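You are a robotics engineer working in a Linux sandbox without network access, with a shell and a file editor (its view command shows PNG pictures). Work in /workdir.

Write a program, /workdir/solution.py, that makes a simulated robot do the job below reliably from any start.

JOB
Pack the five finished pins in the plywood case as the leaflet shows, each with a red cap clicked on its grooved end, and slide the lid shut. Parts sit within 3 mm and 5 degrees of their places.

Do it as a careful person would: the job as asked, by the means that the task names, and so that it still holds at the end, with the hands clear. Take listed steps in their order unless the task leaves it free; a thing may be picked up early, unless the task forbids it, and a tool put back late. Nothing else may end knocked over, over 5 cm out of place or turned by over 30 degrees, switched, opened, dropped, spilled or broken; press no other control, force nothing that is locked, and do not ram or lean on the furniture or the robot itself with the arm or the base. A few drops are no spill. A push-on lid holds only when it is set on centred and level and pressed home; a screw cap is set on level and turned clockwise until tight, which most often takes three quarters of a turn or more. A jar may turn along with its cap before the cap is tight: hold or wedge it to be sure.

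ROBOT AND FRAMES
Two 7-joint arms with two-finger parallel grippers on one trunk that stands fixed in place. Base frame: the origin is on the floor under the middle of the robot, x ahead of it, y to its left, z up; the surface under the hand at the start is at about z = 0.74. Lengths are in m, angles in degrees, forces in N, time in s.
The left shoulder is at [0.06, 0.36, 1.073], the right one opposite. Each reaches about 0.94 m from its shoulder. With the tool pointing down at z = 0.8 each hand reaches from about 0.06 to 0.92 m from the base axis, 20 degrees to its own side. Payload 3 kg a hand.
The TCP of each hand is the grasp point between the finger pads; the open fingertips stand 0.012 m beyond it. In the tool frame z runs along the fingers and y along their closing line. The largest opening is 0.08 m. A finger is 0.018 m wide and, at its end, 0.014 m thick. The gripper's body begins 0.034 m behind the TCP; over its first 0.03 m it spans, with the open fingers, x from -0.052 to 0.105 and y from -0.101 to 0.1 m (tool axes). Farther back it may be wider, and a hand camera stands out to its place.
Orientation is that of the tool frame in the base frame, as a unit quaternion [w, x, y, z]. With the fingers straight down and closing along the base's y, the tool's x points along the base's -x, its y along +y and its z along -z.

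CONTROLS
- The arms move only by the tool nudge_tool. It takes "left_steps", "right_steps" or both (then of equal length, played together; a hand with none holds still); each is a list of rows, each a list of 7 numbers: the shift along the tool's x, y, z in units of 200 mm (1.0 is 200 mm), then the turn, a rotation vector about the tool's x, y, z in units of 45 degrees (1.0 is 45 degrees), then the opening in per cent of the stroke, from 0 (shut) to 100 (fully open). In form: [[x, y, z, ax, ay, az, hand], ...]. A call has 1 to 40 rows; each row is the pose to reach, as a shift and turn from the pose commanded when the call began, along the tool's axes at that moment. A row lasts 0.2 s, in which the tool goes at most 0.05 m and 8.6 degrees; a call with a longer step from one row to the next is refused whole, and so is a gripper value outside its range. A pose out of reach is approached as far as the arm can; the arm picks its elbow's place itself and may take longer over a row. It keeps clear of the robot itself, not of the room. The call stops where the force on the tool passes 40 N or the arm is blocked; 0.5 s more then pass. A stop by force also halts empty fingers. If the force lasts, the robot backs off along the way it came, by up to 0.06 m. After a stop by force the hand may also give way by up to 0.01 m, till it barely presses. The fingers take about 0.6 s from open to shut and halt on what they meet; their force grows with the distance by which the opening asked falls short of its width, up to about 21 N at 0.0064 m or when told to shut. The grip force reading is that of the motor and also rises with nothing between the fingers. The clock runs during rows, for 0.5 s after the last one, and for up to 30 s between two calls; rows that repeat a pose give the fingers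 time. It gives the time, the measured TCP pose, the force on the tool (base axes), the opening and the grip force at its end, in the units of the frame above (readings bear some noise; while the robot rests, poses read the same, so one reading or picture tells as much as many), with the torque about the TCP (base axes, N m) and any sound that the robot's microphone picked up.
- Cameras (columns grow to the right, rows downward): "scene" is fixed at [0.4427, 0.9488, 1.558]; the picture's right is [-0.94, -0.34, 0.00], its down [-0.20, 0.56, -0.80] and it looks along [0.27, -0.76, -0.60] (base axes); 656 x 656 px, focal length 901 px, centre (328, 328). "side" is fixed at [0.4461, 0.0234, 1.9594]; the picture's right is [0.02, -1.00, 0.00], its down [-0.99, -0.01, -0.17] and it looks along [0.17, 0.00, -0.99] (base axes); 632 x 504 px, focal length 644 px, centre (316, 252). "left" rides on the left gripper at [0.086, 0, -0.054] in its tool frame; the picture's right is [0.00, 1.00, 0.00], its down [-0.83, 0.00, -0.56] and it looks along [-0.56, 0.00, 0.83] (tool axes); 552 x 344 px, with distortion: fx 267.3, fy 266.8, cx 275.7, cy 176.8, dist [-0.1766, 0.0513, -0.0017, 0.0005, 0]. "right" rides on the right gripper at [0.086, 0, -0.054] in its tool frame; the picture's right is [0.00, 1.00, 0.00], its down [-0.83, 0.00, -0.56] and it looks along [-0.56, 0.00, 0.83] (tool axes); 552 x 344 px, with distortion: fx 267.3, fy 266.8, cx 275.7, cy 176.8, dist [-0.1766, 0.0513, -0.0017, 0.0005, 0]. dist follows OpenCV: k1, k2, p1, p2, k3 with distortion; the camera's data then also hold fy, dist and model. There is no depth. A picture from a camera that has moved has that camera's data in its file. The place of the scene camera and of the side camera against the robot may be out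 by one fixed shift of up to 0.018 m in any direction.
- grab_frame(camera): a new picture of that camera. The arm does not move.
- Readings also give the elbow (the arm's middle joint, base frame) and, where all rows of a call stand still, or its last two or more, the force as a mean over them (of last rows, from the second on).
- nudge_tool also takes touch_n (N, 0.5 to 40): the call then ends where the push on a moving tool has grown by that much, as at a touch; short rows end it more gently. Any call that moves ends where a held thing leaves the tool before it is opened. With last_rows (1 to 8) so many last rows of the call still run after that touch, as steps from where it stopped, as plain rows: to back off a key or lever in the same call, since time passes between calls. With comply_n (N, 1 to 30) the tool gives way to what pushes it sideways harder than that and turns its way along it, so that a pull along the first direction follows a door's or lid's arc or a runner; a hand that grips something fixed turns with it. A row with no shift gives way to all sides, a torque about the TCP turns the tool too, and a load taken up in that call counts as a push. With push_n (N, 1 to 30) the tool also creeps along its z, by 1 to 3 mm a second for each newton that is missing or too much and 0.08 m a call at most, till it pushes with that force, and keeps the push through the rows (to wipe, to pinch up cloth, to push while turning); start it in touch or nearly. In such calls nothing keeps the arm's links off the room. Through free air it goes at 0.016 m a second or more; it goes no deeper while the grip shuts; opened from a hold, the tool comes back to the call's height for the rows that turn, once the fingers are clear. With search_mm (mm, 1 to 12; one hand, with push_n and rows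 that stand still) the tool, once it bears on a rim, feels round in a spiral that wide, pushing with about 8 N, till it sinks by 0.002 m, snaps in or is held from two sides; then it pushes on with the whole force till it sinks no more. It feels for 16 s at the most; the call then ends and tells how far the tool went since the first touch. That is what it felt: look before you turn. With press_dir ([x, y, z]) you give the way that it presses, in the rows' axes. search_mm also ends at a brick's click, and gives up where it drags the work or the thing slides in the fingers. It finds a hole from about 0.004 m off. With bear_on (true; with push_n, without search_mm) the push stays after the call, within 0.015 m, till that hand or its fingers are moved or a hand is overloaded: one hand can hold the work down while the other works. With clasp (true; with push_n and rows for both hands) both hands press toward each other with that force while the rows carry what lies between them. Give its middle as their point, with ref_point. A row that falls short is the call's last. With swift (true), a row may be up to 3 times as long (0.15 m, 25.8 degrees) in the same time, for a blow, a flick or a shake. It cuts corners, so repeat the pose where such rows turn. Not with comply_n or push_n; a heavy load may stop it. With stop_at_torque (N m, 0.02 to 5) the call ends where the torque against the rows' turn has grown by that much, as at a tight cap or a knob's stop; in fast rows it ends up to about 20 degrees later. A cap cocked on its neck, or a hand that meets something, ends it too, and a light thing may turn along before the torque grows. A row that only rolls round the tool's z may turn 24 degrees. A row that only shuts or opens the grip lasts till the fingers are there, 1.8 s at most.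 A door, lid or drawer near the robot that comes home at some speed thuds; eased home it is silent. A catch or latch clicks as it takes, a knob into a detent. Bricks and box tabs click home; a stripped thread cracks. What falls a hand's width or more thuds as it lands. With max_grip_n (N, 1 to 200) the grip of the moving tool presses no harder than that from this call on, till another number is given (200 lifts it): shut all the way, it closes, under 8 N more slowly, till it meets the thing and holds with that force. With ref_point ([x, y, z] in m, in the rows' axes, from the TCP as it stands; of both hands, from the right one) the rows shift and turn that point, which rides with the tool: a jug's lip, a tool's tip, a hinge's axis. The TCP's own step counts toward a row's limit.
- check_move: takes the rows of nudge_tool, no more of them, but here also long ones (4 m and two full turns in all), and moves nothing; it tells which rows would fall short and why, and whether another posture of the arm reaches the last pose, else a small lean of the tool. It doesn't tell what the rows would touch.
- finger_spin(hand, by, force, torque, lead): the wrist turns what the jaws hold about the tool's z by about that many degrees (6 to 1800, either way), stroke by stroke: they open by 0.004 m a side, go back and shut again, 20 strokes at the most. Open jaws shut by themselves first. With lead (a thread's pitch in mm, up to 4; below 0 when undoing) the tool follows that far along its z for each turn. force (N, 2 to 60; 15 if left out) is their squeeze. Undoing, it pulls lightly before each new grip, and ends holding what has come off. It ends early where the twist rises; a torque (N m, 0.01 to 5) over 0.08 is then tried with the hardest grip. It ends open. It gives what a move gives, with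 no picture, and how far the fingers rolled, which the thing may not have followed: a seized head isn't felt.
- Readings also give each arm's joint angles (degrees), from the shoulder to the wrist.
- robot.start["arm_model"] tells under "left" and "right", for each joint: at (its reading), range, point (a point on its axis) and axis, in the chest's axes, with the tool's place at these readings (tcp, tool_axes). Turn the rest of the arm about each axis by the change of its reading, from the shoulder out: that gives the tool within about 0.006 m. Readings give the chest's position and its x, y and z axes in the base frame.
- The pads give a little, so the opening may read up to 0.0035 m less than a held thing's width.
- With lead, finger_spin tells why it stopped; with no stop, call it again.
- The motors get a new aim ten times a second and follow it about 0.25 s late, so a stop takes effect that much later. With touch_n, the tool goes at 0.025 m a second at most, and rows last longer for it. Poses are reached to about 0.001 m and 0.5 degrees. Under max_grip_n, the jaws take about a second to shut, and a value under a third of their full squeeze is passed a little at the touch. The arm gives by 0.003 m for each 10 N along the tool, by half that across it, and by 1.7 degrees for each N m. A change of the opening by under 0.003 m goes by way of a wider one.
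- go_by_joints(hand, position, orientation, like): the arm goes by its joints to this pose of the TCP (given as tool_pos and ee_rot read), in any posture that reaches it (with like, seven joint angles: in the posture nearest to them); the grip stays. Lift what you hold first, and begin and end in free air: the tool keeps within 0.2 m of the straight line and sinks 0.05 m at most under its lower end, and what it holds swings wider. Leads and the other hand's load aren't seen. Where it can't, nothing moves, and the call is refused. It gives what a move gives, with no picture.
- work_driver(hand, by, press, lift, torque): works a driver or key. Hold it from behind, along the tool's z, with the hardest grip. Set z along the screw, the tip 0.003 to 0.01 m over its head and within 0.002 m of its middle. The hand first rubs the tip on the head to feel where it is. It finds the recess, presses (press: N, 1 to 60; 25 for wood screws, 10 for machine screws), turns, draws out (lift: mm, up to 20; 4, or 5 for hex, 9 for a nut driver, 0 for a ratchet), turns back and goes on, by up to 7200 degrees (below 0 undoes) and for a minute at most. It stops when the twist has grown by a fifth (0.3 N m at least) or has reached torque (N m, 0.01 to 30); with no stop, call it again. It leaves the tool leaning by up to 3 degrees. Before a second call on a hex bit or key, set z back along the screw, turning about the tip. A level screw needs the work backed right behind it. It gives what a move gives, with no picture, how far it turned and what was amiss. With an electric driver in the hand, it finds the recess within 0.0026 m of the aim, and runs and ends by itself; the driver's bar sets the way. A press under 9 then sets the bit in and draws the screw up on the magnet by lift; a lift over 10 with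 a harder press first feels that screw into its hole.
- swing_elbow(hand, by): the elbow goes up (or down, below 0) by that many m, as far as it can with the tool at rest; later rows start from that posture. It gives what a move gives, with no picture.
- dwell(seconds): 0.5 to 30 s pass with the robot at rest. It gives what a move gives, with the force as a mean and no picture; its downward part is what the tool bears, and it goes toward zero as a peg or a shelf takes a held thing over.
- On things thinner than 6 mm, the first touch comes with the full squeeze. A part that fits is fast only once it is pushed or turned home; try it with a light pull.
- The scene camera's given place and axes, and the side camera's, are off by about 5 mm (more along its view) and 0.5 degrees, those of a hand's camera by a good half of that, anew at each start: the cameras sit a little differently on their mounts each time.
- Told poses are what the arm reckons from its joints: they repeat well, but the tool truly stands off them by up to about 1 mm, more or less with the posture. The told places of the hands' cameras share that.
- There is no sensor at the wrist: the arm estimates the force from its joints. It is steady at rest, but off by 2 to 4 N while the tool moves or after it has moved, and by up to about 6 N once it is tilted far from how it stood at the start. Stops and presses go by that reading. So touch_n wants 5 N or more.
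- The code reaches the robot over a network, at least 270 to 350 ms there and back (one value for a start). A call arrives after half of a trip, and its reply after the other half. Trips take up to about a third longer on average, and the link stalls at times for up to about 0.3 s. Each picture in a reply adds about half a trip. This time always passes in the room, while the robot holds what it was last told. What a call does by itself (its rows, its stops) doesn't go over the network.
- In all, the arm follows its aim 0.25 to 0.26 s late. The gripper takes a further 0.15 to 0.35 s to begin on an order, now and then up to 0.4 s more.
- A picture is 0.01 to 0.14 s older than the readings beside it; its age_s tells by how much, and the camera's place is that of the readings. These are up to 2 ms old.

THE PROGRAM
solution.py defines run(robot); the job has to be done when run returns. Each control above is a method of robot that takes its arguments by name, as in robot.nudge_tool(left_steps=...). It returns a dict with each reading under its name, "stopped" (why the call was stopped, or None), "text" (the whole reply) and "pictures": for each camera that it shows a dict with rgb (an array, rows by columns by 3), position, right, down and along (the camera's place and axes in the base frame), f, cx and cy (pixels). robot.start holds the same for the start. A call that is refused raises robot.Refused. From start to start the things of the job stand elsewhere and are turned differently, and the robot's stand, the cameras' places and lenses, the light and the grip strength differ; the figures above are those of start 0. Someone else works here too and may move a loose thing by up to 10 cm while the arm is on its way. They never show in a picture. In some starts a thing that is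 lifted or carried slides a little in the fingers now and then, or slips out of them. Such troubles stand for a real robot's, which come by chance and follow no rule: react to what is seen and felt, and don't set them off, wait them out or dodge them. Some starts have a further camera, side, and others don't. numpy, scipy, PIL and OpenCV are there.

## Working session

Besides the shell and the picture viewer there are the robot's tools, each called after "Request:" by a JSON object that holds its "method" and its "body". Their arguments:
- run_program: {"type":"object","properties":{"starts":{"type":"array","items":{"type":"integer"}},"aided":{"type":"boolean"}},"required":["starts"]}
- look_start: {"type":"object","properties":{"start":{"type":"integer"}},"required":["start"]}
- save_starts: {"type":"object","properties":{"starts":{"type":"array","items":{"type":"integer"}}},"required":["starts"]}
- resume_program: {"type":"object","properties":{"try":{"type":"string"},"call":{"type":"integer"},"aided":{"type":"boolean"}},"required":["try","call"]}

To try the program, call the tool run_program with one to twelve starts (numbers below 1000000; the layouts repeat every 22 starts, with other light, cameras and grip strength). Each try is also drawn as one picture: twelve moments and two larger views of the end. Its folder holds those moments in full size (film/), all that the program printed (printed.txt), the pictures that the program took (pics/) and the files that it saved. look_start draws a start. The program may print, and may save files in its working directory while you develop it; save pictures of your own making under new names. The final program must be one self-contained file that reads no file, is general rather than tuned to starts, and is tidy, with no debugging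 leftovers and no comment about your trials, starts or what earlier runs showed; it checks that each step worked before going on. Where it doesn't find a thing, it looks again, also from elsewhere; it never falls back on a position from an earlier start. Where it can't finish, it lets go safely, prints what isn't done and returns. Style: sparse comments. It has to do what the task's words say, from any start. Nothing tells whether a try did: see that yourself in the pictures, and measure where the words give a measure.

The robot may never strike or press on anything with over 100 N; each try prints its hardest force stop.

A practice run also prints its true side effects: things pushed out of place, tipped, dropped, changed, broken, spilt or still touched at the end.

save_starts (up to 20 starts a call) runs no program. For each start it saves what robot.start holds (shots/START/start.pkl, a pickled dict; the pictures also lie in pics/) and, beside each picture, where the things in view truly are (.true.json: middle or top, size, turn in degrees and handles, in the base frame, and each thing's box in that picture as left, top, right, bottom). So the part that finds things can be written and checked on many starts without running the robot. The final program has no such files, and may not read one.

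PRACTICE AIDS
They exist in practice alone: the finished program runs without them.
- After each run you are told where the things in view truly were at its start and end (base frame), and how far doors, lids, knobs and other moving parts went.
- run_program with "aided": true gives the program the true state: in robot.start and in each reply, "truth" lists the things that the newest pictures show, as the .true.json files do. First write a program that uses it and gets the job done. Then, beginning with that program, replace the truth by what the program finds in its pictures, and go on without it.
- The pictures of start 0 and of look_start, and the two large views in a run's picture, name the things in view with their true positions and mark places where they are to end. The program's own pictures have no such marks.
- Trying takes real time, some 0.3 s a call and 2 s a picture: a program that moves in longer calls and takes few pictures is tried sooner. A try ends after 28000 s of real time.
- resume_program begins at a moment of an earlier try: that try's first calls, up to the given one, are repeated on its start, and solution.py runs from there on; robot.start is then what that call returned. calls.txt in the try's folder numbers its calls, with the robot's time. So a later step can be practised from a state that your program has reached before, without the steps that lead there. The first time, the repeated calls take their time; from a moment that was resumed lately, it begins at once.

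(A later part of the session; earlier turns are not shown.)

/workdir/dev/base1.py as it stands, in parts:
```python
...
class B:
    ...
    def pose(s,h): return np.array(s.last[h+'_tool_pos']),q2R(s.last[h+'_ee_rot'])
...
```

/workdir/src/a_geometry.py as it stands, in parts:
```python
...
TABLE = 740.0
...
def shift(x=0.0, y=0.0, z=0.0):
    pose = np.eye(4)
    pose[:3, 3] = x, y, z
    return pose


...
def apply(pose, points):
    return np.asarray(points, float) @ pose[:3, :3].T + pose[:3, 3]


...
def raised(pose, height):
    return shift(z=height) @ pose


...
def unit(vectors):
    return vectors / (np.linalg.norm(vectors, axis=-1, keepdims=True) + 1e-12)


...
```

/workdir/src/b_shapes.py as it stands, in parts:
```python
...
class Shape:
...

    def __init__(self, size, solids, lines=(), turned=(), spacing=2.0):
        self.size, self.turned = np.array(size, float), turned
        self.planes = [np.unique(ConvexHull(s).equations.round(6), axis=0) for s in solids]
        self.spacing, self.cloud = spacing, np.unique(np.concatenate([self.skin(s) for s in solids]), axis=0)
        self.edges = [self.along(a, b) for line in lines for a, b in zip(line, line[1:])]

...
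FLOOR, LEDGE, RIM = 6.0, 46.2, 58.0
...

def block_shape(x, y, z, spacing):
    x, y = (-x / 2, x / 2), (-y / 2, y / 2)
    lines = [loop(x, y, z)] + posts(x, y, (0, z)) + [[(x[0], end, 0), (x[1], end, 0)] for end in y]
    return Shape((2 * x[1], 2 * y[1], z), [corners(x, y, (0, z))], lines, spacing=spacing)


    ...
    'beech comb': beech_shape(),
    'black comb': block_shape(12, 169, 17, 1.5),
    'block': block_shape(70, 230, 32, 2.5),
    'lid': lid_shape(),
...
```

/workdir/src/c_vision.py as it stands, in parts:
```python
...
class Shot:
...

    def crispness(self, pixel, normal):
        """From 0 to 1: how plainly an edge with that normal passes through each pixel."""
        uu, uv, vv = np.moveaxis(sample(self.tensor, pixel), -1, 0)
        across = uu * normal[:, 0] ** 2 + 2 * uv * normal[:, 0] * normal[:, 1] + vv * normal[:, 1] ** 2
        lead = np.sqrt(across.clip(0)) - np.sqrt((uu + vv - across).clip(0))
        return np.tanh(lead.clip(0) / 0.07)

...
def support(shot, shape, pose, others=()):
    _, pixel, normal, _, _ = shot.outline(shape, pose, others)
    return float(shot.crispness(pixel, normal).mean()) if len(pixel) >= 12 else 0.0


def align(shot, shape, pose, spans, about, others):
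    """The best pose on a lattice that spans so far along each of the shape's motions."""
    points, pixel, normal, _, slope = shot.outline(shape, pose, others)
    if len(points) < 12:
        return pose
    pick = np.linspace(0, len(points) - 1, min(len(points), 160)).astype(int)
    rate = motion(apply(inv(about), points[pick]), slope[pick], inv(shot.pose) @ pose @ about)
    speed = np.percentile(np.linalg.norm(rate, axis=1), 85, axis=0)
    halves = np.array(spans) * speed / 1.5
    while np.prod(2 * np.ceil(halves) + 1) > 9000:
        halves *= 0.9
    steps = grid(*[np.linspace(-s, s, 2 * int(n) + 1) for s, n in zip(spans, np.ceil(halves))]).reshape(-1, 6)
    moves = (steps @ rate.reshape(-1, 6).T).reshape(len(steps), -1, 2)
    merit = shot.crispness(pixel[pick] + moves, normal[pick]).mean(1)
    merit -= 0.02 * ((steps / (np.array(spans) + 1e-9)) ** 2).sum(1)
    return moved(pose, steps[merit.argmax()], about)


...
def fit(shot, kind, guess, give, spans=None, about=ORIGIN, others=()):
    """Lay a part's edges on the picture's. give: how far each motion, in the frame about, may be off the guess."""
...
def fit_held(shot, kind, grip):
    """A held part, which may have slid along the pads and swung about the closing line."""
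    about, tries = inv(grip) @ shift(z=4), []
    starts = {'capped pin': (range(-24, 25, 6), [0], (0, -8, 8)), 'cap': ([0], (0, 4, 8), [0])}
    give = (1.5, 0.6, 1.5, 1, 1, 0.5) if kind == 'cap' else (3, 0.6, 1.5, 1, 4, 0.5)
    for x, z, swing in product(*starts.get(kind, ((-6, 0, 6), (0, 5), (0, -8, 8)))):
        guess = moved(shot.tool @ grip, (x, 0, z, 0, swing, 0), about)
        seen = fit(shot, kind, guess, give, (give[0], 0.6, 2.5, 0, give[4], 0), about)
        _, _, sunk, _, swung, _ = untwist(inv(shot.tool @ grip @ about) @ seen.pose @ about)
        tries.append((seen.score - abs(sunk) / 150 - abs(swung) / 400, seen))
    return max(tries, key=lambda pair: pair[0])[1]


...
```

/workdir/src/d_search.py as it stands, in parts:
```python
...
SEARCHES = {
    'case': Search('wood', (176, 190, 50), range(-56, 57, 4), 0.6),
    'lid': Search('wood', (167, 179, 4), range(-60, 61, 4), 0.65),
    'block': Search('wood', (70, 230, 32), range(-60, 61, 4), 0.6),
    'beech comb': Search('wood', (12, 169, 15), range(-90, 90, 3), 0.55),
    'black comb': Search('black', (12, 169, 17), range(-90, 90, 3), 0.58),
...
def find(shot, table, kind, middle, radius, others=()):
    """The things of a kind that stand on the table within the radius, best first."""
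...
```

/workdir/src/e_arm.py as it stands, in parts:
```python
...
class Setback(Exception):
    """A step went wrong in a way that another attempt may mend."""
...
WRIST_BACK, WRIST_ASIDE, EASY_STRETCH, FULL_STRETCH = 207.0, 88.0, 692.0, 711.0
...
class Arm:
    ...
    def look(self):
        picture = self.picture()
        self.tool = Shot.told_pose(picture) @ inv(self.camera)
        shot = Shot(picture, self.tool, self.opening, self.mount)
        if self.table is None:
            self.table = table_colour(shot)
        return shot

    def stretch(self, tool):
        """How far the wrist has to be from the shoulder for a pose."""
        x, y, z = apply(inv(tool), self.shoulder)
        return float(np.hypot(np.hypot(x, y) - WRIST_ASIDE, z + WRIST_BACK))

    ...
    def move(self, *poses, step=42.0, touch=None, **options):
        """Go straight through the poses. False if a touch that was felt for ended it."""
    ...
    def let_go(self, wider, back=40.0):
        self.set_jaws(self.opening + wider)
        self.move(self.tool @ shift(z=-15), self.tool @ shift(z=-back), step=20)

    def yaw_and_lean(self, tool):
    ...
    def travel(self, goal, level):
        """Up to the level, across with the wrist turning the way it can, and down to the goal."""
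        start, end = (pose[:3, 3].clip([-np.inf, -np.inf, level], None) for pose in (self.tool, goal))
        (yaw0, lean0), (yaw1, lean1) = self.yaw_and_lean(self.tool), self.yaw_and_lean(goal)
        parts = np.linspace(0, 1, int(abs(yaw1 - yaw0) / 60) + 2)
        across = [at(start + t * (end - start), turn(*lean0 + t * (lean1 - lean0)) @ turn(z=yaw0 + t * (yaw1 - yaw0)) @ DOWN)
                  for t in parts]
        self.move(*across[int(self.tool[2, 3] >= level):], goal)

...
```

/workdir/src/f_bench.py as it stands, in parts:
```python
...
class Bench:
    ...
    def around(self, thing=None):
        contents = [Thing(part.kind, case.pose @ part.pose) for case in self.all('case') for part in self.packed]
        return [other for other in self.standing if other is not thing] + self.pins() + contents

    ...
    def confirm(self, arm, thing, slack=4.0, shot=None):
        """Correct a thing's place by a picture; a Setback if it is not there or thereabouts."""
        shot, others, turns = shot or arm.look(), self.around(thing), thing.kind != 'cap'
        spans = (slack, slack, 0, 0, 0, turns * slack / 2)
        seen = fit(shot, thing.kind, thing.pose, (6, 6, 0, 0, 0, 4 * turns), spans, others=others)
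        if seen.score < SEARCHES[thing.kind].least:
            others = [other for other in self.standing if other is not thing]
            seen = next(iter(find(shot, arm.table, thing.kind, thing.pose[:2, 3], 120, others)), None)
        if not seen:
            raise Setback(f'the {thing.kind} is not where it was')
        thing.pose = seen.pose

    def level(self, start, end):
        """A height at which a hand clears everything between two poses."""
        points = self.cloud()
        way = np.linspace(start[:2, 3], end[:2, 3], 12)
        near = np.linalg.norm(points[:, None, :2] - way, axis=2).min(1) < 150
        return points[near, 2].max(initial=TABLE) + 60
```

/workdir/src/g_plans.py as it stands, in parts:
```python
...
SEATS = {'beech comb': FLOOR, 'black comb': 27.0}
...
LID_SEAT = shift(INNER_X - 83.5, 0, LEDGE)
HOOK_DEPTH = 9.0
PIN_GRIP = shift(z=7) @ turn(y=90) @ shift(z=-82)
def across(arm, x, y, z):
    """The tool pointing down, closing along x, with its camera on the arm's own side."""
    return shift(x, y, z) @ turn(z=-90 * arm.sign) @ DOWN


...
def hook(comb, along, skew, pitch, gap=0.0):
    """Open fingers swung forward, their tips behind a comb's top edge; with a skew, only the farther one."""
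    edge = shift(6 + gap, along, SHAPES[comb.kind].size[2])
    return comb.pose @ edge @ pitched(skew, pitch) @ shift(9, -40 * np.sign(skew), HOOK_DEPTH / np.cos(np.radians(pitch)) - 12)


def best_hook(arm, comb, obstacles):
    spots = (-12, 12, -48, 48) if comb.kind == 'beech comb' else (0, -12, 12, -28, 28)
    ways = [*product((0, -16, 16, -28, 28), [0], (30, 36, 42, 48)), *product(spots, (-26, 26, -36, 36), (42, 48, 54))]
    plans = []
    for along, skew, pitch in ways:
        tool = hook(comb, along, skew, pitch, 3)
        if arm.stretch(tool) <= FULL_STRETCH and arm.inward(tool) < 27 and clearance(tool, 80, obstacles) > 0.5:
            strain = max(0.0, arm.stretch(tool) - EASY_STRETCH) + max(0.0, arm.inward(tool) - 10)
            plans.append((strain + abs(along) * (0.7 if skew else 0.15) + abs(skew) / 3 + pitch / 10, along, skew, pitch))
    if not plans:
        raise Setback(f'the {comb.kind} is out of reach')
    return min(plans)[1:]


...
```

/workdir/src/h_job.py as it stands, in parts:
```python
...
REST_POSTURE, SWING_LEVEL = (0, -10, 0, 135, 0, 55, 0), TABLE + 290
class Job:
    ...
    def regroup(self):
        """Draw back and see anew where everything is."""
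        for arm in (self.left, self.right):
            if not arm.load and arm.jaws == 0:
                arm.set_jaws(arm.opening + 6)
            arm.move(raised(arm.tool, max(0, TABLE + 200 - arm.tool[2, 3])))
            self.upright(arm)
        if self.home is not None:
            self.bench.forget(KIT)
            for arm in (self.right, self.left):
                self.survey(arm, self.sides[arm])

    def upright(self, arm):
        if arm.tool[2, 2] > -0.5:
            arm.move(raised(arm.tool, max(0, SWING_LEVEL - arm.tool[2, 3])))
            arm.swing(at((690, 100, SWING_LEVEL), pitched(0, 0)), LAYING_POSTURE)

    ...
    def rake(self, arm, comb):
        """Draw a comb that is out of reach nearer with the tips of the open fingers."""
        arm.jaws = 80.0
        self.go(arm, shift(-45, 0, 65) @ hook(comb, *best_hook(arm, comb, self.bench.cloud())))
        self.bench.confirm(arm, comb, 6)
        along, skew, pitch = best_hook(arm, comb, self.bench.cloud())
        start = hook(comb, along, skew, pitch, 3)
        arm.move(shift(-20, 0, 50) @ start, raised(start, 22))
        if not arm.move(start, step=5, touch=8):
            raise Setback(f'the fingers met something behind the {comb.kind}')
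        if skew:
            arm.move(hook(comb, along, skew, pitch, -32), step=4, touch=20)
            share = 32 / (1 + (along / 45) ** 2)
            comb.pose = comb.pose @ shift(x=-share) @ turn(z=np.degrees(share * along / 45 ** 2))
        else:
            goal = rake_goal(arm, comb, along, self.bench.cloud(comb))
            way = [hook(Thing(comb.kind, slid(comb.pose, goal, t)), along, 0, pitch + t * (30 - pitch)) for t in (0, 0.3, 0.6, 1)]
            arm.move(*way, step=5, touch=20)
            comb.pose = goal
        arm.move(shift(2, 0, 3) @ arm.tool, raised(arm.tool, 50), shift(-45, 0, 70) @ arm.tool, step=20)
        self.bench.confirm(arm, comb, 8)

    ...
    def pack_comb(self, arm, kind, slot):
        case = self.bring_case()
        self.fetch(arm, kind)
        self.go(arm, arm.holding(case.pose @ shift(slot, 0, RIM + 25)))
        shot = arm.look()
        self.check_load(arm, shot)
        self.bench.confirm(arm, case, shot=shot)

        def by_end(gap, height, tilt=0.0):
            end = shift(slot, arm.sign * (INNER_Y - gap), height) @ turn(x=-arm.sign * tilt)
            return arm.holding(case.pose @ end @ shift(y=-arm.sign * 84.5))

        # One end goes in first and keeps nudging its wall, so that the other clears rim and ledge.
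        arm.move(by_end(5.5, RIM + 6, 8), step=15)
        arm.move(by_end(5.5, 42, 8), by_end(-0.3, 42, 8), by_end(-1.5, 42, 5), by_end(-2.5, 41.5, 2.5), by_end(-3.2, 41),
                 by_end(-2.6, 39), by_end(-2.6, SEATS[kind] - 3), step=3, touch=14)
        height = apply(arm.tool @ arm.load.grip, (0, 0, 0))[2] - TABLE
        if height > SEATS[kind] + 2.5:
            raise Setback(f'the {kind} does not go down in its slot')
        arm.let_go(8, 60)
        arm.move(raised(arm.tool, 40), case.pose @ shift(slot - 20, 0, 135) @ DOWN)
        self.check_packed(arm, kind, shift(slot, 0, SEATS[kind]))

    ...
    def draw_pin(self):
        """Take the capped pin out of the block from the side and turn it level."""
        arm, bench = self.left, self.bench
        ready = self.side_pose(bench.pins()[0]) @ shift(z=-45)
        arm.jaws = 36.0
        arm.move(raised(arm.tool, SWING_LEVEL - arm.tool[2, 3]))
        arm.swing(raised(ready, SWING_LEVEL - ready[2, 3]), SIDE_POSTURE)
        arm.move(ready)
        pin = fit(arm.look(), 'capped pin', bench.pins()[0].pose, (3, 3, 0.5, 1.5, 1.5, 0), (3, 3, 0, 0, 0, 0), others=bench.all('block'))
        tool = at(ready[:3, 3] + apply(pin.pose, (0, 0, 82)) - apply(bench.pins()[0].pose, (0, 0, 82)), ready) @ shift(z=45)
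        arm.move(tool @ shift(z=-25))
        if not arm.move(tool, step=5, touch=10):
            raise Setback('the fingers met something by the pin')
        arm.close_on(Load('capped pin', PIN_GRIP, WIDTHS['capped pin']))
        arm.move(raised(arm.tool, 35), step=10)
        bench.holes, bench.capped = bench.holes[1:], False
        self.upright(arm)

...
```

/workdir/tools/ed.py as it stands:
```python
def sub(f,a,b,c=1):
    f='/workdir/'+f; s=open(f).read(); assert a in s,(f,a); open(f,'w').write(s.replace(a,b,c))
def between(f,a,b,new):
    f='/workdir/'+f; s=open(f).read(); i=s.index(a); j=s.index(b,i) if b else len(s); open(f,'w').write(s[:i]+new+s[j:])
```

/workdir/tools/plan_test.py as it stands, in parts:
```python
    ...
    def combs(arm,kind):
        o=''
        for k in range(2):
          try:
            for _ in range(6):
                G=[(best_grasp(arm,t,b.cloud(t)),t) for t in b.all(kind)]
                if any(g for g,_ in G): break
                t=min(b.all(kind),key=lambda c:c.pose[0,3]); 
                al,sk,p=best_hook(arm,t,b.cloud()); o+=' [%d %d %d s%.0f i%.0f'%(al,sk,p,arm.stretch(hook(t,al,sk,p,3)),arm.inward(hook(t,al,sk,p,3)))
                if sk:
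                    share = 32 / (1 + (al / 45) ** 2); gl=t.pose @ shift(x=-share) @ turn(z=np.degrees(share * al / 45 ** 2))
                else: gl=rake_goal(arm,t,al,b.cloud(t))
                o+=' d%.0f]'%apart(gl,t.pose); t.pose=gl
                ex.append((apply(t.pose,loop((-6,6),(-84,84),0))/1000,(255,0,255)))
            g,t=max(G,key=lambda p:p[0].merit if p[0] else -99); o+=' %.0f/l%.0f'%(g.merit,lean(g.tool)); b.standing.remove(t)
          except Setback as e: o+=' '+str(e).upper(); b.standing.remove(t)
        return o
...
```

```bash
cd /workdir && ./py - <<'EOF'
from ed import *
f='src/g_plans.py'
sub(f,"HOOK_DEPTH = 9.0","HOOK_DEPTH, HOOK_GAP = 6.5, 2.5")
between(f,"def best_hook(","    plans = []",'''def best_hook(arm, comb, obstacles):
    """The easiest hook. At a pitch over 42 degrees the wrist would come down on things."""
    spots = (-12, 12, -48, 48) if comb.kind == 'beech comb' else (0, -12, 12, -28, 28, -48, 48)
    ways = [*product((0, -16, 16, -28, 28), [0], (30, 36, 42)), *product(spots, (-20, 20, -28, 28, -36, 36), (36, 42))]
''')
sub(f,"tool = hook(comb, along, skew, pitch, 3)","tool = hook(comb, along, skew, pitch, HOOK_GAP)")
sub(f,"strain = max(0.0, arm.stretch(tool) - EASY_STRETCH) + max","strain = max(0.0, arm.stretch(tool) - EASY_STRETCH) ** 2 / 8 + max")
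f='src/h_job.py'
sub(f,"start = hook(comb, along, skew, pitch, 3)","start = hook(comb, along, skew, pitch, HOOK_GAP)")
between(f,"        # One end goes in first","        height = apply(",'''        # One end goes in first and keeps nudging its wall, so that the other clears rim and ledge.
        low = 28.0 if kind == 'black comb' else 42.0
        tilt = np.degrees(np.arcsin((RIM + 7 - low) / 169))
        overhang = 16 * np.sin(np.radians(tilt))
        levelling = [by_end(overhang * (1 - t) - 2 - t, low - t, tilt * (1 - t)) for t in np.linspace(0, 1, 4)]
        arm.move(by_end(overhang + 2.5, RIM + 6, tilt), step=15)
        arm.move(by_end(overhang + 2.5, 42, tilt), by_end(overhang + 1.5, low, tilt), *levelling,
                 by_end(-2.4, low - 2), by_end(-2.4, SEATS[kind] - 3), step=3, touch=16)
''')
sub(f,"arm.move(raised(arm.tool, max(0, TABLE + 200 - arm.tool[2, 3])))","arm.rise(TABLE + 200)")
sub(f,"arm.move(raised(arm.tool, max(0, SWING_LEVEL - arm.tool[2, 3])))","arm.rise(SWING_LEVEL)")
sub(f,"arm.move(raised(arm.tool, SWING_LEVEL - arm.tool[2, 3]))","arm.rise(SWING_LEVEL)")
f='src/e_arm.py'
sub(f,"""        self.move(self.tool @ shift(z=-15), self.tool @ shift(z=-back), step=20)
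""","""        self.move(self.tool @ shift(z=-15), self.within_reach(self.tool @ shift(z=-back)), step=20)

    def within_reach(self, pose):
        inward = unit(np.r_[(self.shoulder - pose[:3, 3])[:2], 0])
        return shift(*1.3 * inward * max(0.0, self.stretch(pose) - FULL_STRETCH + 8)) @ pose

    def rise(self, level):
        if self.tool[2, 3] < level - 1:
            self.move(self.within_reach(raised(self.tool, level - self.tool[2, 3])))
""")
sub(f,"self.move(*across[int(self.tool[2, 3] >= level):], goal)","self.move(*map(self.within_reach, across[int(self.tool[2, 3] >= level):]), goal)")
f='src/c_vision.py'
sub(f,"((-6, 0, 6), (0, 5), (0, -8, 8))","((-12, -6, 0, 6, 12), (0, 5), (0, -8, 8))")
sub(f,"        _, _, sunk, _, swung, _ = untwist","        slid_by, _, sunk, _, swung, _ = untwist")
sub(f,"seen.score - abs(sunk) / 150","seen.score - abs(slid_by) / 600 - abs(sunk) / 150")
f='src/f_bench.py'
between(f,"        shot, others, turns = shot or","    def level(",'''        shot, others, kind = shot or arm.look(), self.around(thing), thing.kind
        turns, guesses = kind != 'cap', [thing.pose @ shift(y=y) for y in ((0, -10, 10, -20, 20) if 'comb' in kind else [0])]
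        seen = [fit(shot, kind, guess, (6, 6, 0, 0, 0, 4 * turns), (slack, slack, 0, 0, 0, turns * slack / 2), others=others)
                for guess in guesses]
        if max(found.score for found in seen) < SEARCHES[kind].least + 0.15:
            seen += find(shot, arm.table, kind, thing.pose[:2, 3], 120, [t for t in self.standing if t is not thing])[:1]
        best = max(seen, key=lambda found: found.score)
        if best.score < SEARCHES[kind].least:
            raise Setback(f'the {kind} is not where it was')
        thing.pose = best.pose

''')
f='src/c_vision.py'
sub(f,"""    def crispness(self, pixel, normal):
""","""    def crispness(self, pixel, normal, plain):
""")
sub(f,"np.tanh(lead.clip(0) / 0.07)","np.tanh(lead.clip(0) / plain)")
sub(f,"shot.crispness(pixel, normal).mean()","shot.crispness(pixel, normal, shape.plain).mean()")
sub(f,"normal[pick]).mean(1)","normal[pick], shape.plain).mean(1)")
f='src/b_shapes.py'
sub(f,"turned=(), spacing=2.0):\n        self.size, self.turned = np.array(size, float), turned","turned=(), spacing=2.0, plain=0.07):\n        self.size, self.turned, self.plain = np.array(size, float), turned, plain")
sub(f,"def block_shape(x, y, z, spacing):","def block_shape(x, y, z, **options):")
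sub(f,"lines, spacing=spacing)","lines, **options)")
sub(f,"block_shape(12, 169, 17, 1.5)","block_shape(12, 169, 17, spacing=1.5, plain=0.045)")
sub(f,"block_shape(70, 230, 32, 2.5)","block_shape(70, 230, 32, spacing=2.5)")
sub('tools/plan_test.py',"hook(t,al,sk,p,3)","hook(t,al,sk,p,HOOK_GAP)",9)
EOF
./py tools/plan_test.py 2>&1 | sed 's/|.*|/|/;s/^\([0-9]*\) [^]]*][^]]*]/\1/' | cut -c1-200; cat /tmp/t8.py
```

```text
0  6/l4 [-28 0 42 s695 i-12 d85] 7/l0 | -6/l8 [0 0 36 s690 i-15 d40] -2/l8 3s
1  7/l0 6/l4 | 4/l4 [-12 36 42 s704 i-25 d30] [0 20 42 s694 i7 d32] [0 20 36 s671 i9 d32] 1/l8 2s
2  7/l0 [0 0 30 s676 i-0 d50] 7/l0 | 1/l8 [0 36 42 s702 i-23 d32] [0 0 36 s690 i16 d60] 6/l4 1s
3  7/l0 [0 0 30 s669 i8 d45] 7/l0 | 4/l4 [0 0 30 s692 i-16 d45] 6/l4 1s
4  7/l0 [0 0 42 s691 i24 d80] 7/l0 | -1/l8 [28 0 42 s691 i-33 d65] 6/l4 2s
5  7/l0 [0 0 30 s692 i-11 d60] 7/l0 | 2/l4 [0 0 42 s695 i-11 d65] 6/l4 2s
6  7/l0 [0 0 42 s696 i-27 d75] 7/l0 | -1/l8 [28 0 42 s702 i-35 d68] -1/l8 3s
7  6/l4 [0 0 30 s690 i-10 d60] 7/l0 | 2/l4 [28 0 42 s694 i-21 d60] -1/l8 3s
8  7/l0 [0 0 36 s694 i-5 d75] 7/l0 | -1/l8 [0 0 36 s691 i-13 d45] -1/l8 2s
9 ['cap'] 4  7/l0 6/l4 | 6/l4 [0 0 36 s688 i-7 d70] 7/l0 3s
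10  7/l0 [0 0 36 s687 i-32 d55] 7/l0 | 7/l0 [28 20 42 s709 i-30 d23] [28 0 42 s696 i-31 d85] 7/l0 2s
11  7/l0 6/l4 | 1/l8 [0 20 42 s701 i-36 d32] [0 0 36 s690 i-16 d55] 1/l4 3s
12  7/l0 [0 0 30 s690 i5 d65] 7/l0 | 6/l0 [16 0 42 s693 i-20 d65] 6/l4 2s
13  7/l0 [0 0 30 s681 i-2 d55] 7/l0 | 7/l0 [0 0 30 s665 i-1 d35] 7/l0 2s
14 ['cap'] 10  7/l0 [12 -36 42 s704 i-33 d30] [0 0 42 s691 i20 d80] 7/l0 | 1/l8 [0 20 42 s691 i-19 d32] [0 0 30 s683 i2 d55] 7/l0 2s
15  7/l0 [0 0 30 s671 i19 d45] 7/l0 | 7/l0 [0 0 30 s668 i-3 d40] 7/l0 2s
16  7/l0 [0 0 36 s694 i-34 d60] 7/l0 | 7/l0 [0 20 42 s694 i-25 d32] [0 0 30 s688 i-5 d60] 7/l0 2s
17 ['beech comb'] 2  7/l0 7/l0 | -1/l0 [0 0 30 s693 i-16 d60] 7/l0 3s
18  7/l0 [12 -20 36 s661 i9 d30] 5/l8 | 4/l4 [12 20 42 s702 i-41 d30] [0 0 42 s695 i-34 d55] 4/l4 1s
19 ['cap'] 10  7/l0 [-12 -20 42 s698 i-27 d30] [0 0 36 s690 i-19 d65] 7/l0 | 7/l0 [16 0 42 s695 i-20 d65] 5/l4 3s
20  -0/l0 5/l8 | -9/l4 [0 36 42 s710 i-32 d32] [0 0 42 s692 i8 d50] -1/l8 2s
21 ['cap'] 10  7/l0 5/l8 | 1/l8 [0 0 42 s698 i-3 d85] 5/l0 3s
from dev import *
ims=[]
for n in map(int,sys.argv[1:]):
    E=run_shots(f'/workdir/runs/010_start{n}'); T=true_things(n)
    for h in (0,5):
        S=[shot_of(e) for e in E[h:h+5]]; tab=table_colour(S[0])
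        c=find(S[0],tab,'case',(780,0),300)[0]
        m,c,sc=calibrate(S[:3],c.pose); tc=[t for t in T if t.kind=='case'][0]
        print(n,E[h]['side'][0],end=' | ')
        for i,e in list(enumerate(E[h:h+5]))[2:]:
            s=shot_of(e,m); oth=[c]; out=''
            for k in (['lid','beech comb','cap'] if h==0 else ['block','black comb','cap']):
                F=find(s,tab,k,(750,-200 if h==0 else 200),330,oth)
                for f in F:
                    d=min(apart(f.pose,t.pose) for t in T if t.kind==k)
                    out+=(k[:3] if k!='cap' else 'c')+'%d'%(100*f.score)
                    if d>2.5: out+='(!%.0f)'%(d)
                    out+=' '
                oth+=F
                if k=='block' and F: oth+=[Thing('pin',F[0].pose@shift(0,45*j,8)) for j in range(-2,3)]
            print(out,end=' | ')
        print()
```

```bash
cd /workdir && ls && wc -l src/* && cat src/a_geometry.py src/b_shapes.py
```

```text
__pycache__
dev
pics
py
runs
shots
solution.py
src
start0
tools
view
  111 src/a_geometry.py
  128 src/b_shapes.py
  197 src/c_vision.py
   86 src/d_search.py
  182 src/e_arm.py
   61 src/f_bench.py
  152 src/g_plans.py
  344 src/h_job.py
 1261 total
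"""Pack five capped pins into the plywood case as the leaflet shows and slide the lid shut.

Lengths are in mm and angles in degrees. Poses are 4 x 4 matrices in the base frame. A part's
own frame has its origin in the middle of its foot, x away from the robot, y left and z up.
"""
from collections import namedtuple
from dataclasses import dataclass
from itertools import product

import cv2
import numpy as np
from scipy.spatial import ConvexHull
from scipy.spatial.transform import Rotation

TABLE = 740.0
ORIGIN, DOWN = np.eye(4), np.diag([-1.0, 1.0, -1.0, 1.0])


# ---------------------------------------------------------------- geometry

def shift(x=0.0, y=0.0, z=0.0):
    pose = np.eye(4)
    pose[:3, 3] = x, y, z
    return pose


def twist(step):
    pose = shift(*step[:3])
    pose[:3, :3] = Rotation.from_rotvec(np.radians(step[3:])).as_matrix()
    return pose


def untwist(pose):
    return np.r_[pose[:3, 3], np.degrees(Rotation.from_matrix(pose[:3, :3]).as_rotvec())]


def turn(x=0.0, y=0.0, z=0.0):
    return twist(np.array([0, 0, 0, x, y, z], float))


def inv(pose):
    return np.linalg.inv(pose)


def apply(pose, points):
    return np.asarray(points, float) @ pose[:3, :3].T + pose[:3, 3]


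def on_table(x, y, yaw=0.0):
    return shift(x, y, TABLE) @ turn(z=yaw)


def at(position, pose):
    """The pose's orientation at another position."""
    return shift(*position - pose[:3, 3]) @ pose


def moved(pose, step, about):
    """The pose after a step that is given in a frame of its own."""
    return pose @ about @ twist(np.array(step, float)) @ inv(about)


def raised(pose, height):
    return shift(z=height) @ pose


def pitched(azimuth, pitch):
    """The tool, camera on top, swung up from pointing down toward the azimuth."""
    return turn(z=azimuth) @ turn(y=-pitch) @ turn(z=180) @ DOWN


def heading(pose):
    return float(np.degrees(np.arctan2(pose[1, 0], pose[0, 0])))


def apart(a, b):
    return float(np.linalg.norm(a[:2, 3] - b[:2, 3]))


def blend(a, b, part):
    step = untwist(inv(a) @ b)
    return a @ twist(step * part)


def slid(a, b, part):
    """That part of the way from a to b, along a straight line."""
    return at(a[:3, 3] + part * (b - a)[:3, 3], blend(a, b, part))


def unit(vectors):
    return vectors / (np.linalg.norm(vectors, axis=-1, keepdims=True) + 1e-12)


def grid(*axes):
    return np.stack(np.meshgrid(*axes, indexing='ij'), -1).astype(float)


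def corners(x, y, z):
    return np.array(list(product(x, y, z)), float)


def pierced(points, eye, planes):
    """Which points a convex solid hides from the eye."""
    depth = points @ planes[:, :3].T + planes[:, 3] + 0.1
    rate = (eye - points) @ planes[:, :3].T
    cross = -depth / np.where(np.abs(rate) < 1e-9, 1e-9, rate)
    enter = np.where(rate < 0, cross, 0).max(1).clip(0)
    leave = np.where(rate >= 0, cross, 1).min(1).clip(None, 1)
    return leave > enter


# ---------------------------------------------------------------- the parts

class Shape:
    """Straight edges, turned outlines (radius, height) about z, and the convex solids behind them."""

    def __init__(self, size, solids, lines=(), turned=(), spacing=2.0, plain=0.07):
        self.size, self.turned, self.plain = np.array(size, float), turned, plain
        self.planes = [np.unique(ConvexHull(s).equations.round(6), axis=0) for s in solids]
        self.spacing, self.cloud = spacing, np.unique(np.concatenate([self.skin(s) for s in solids]), axis=0)
        self.edges = [self.along(a, b) for line in lines for a, b in zip(line, line[1:])]

    def along(self, a, b):
        a, b = np.array(a, float), np.array(b, float)
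        count = max(1, int(np.linalg.norm(b - a) / self.spacing))
        points = a + (np.arange(1, count + 1) / (count + 1))[:, None] * (b - a)
        return points, np.tile(unit(b - a), (count, 1))

    def rims(self, profile, eye):
        angle = np.radians(np.arange(0, 360, 9))
        out = np.stack([np.cos(angle), np.sin(angle), 0 * angle], 1)
        bearing, distance = np.arctan2(eye[1], eye[0]), np.hypot(eye[0], eye[1])
        for (r0, z0), (r1, z1), (r2, z2) in zip(profile, profile[1:], profile[2:]):
            ring = r1 * out + [0, 0, z1]
            below = ((eye - ring) * ((z1 - z0) * out + [0, 0, r0 - r1])).sum(1) > 0
            above = ((eye - ring) * ((z2 - z1) * out + [0, 0, r1 - r2])).sum(1) > 0
            yield ring[below != above], np.cross([0, 0, 1], out)[below != above]
            if r1 == r2 < distance:
                for side in bearing + np.array([-1, 1]) * np.arccos(r1 / distance):
                    x, y = r1 * np.cos(side), r1 * np.sin(side)
                    yield self.along((x, y, z1), (x, y, z2))

    def hides(self, points, eye):
        return np.any([pierced(points, eye, planes) for planes in self.planes], axis=0)

    def outline(self, eye):
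        """Points on the edges that the eye sees, their directions and the edge each is on."""
        edges = self.edges + [rim for profile in self.turned for rim in self.rims(profile, eye)]
        points, directions = (np.concatenate(part) for part in zip(*edges))
        edge = np.concatenate([np.full(len(e[0]), k) for k, e in enumerate(edges)])
        seen = ~self.hides(points, eye)
        return points[seen], directions[seen], edge[seen]

    @staticmethod
    def skin(solid):
        """Points on a solid's top, or all the way down a tall one."""
        low, high = np.min(solid, 0), np.max(solid, 0)
        spans = [np.linspace(a, b, int((b - a) / 10.5) + 2) for a, b in zip(low, high)]
        return grid(*spans[:2], spans[2] if high[2] > 100 else high[2:]).reshape(-1, 3)


def loop(x, y, z):
    return [(x[0], y[0], z), (x[1], y[0], z), (x[1], y[1], z), (x[0], y[1], z), (x[0], y[0], z)]


def posts(x, y, z):
    return [[(a, b, z[0]), (a, b, z[1])] for a in x for b in y]


def drum(radius, z):
    return [(radius * np.cos(a), radius * np.sin(a), h) for a in np.arange(12) * np.pi / 6 for h in z]


FLOOR, LEDGE, RIM = 6.0, 46.2, 58.0
INNER_X, INNER_Y, SLOT_X, PITCH = 79.25, 85.25, 38.0, 32.0
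PIN_LEVEL, PIN_FOOT, PIN_LENGTH, CAPPED_LENGTH, HOLE_PITCH = 26.5, 8.0, 150.0, 153.0, 45.0
HANDLE_X, PLATE, HANDLE_TOP = -71.5, 4.0, 24.0


def case_shape():
    x, y = INNER_X, INNER_Y
    solids = [corners((-88, 88), (-95, 95), (0, FLOOR)), corners((-88, -x), (-95, 95), (0, LEDGE)),
              corners((x, 88), (-95, 95), (0, RIM))]
    lines = [loop((-x, x), (-y, y), FLOOR)]
    for s in (-1, 1):
        solids += [corners((-88, 88), (s * y, s * 95), (0, LEDGE)), corners((-76, 88), (s * y, s * 95), (52.2, RIM)),
                   corners((-76, 88), (s * 90.5, s * 95), (0, RIM))]
        solids += [corners((c - 12.4, c + 12.4), (s * 78.7, s * y), (0, 44)) for c in (-SLOT_X, SLOT_X)]
        lines += [[(x, 0, RIM), (x, s * y, RIM), (-76, s * y, RIM), (-76, s * 95, RIM), (88, s * 95, RIM), (88, 0, RIM)],
                  [(-x, 0, LEDGE), (-x, s * y, LEDGE), (x, s * y, LEDGE)],
                  [(-88, 0, LEDGE), (-88, s * 95, LEDGE), (-88, s * 95, 0)], [(88, s * 95, 0), (88, s * 95, RIM)]]
    return Shape((176, 190, RIM), solids, lines, spacing=2.5)


def beech_shape():
    top = [(-84.5, 20.0)]
    for notch in PITCH * np.arange(-2, 3):
        top += [(notch - 8, 20.0), (notch, 12.0), (notch + 8, 20.0)]
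    top.append((84.5, 20.0))
    solids = [[(x, y, z) for x in (-6, 6) for y, h in pair for z in (0, h)] for pair in zip(top, top[1:])]
    lines = [[(x, y, z) for y, z in top] for x in (-6, 6)] + posts((-6, 6), (-84.5, 84.5), (0, 20))
    lines += [[(-6, y, z), (6, y, z)] for y, z in top]
    return Shape((12, 169, 20), solids + [corners((-6, 6), (-84.5, 84.5), (0, 12))], lines, spacing=1.5)


def block_shape(x, y, z, **options):
    x, y = (-x / 2, x / 2), (-y / 2, y / 2)
    lines = [loop(x, y, z)] + posts(x, y, (0, z)) + [[(x[0], end, 0), (x[1], end, 0)] for end in y]
    return Shape((2 * x[1], 2 * y[1], z), [corners(x, y, (0, z))], lines, **options)


def lid_shape():
    x, y = (HANDLE_X - 8, HANDLE_X + 8), (-27.5, 27.5)
    plate = [(-83.5, -89.5), (77.5, -89.5), (83.5, -86.5), (83.5, 86.5), (77.5, 89.5), (-83.5, 89.5), (-83.5, -89.5)]
    solids = [[(*p, z) for p in plate for z in (0, PLATE)], corners(x, y, (0, HANDLE_TOP))]
    lines = [[(*p, PLATE) for p in plate], loop(x, y, HANDLE_TOP)] + posts(x, y, (PLATE, HANDLE_TOP))
    return Shape((167, 179, PLATE), solids, lines)


def cap_profile(z):
    return [(0, z), (8.5, z), (8.5, z + 16.5), (7.0, z + 18), (0, z + 18)]


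PIN_PROFILE = [(0, 0), (5, 0), (6, 1), (6, PIN_LENGTH - 1), (5, PIN_LENGTH), (0, PIN_LENGTH)]
SHAPES = {
    'case': case_shape(),
    'beech comb': beech_shape(),
    'black comb': block_shape(12, 169, 17, spacing=1.5, plain=0.045),
    'block': block_shape(70, 230, 32, spacing=2.5),
    'lid': lid_shape(),
    'cap': Shape((17, 17, 18), [drum(7.0, (0.5, 17.5))], turned=[cap_profile(0)], spacing=1.0),
    'pin': Shape((12, 12, PIN_LENGTH), [drum(5.0, (1, 149))], turned=[PIN_PROFILE]),
    'capped pin': Shape((17, 17, CAPPED_LENGTH), [drum(5.0, (1, 149)), drum(8.3, (135.2, 151))],
                        turned=[PIN_PROFILE, cap_profile(CAPPED_LENGTH - 18)], spacing=1.5),
}
FINGER_CORNERS = np.r_[corners((-11, 11), (-0.5, 17), (-7, 14)), corners((-13, 13), (8, 29), (-45, -18))]
FINGER = Shape((0, 0, 0), [FINGER_CORNERS])
```

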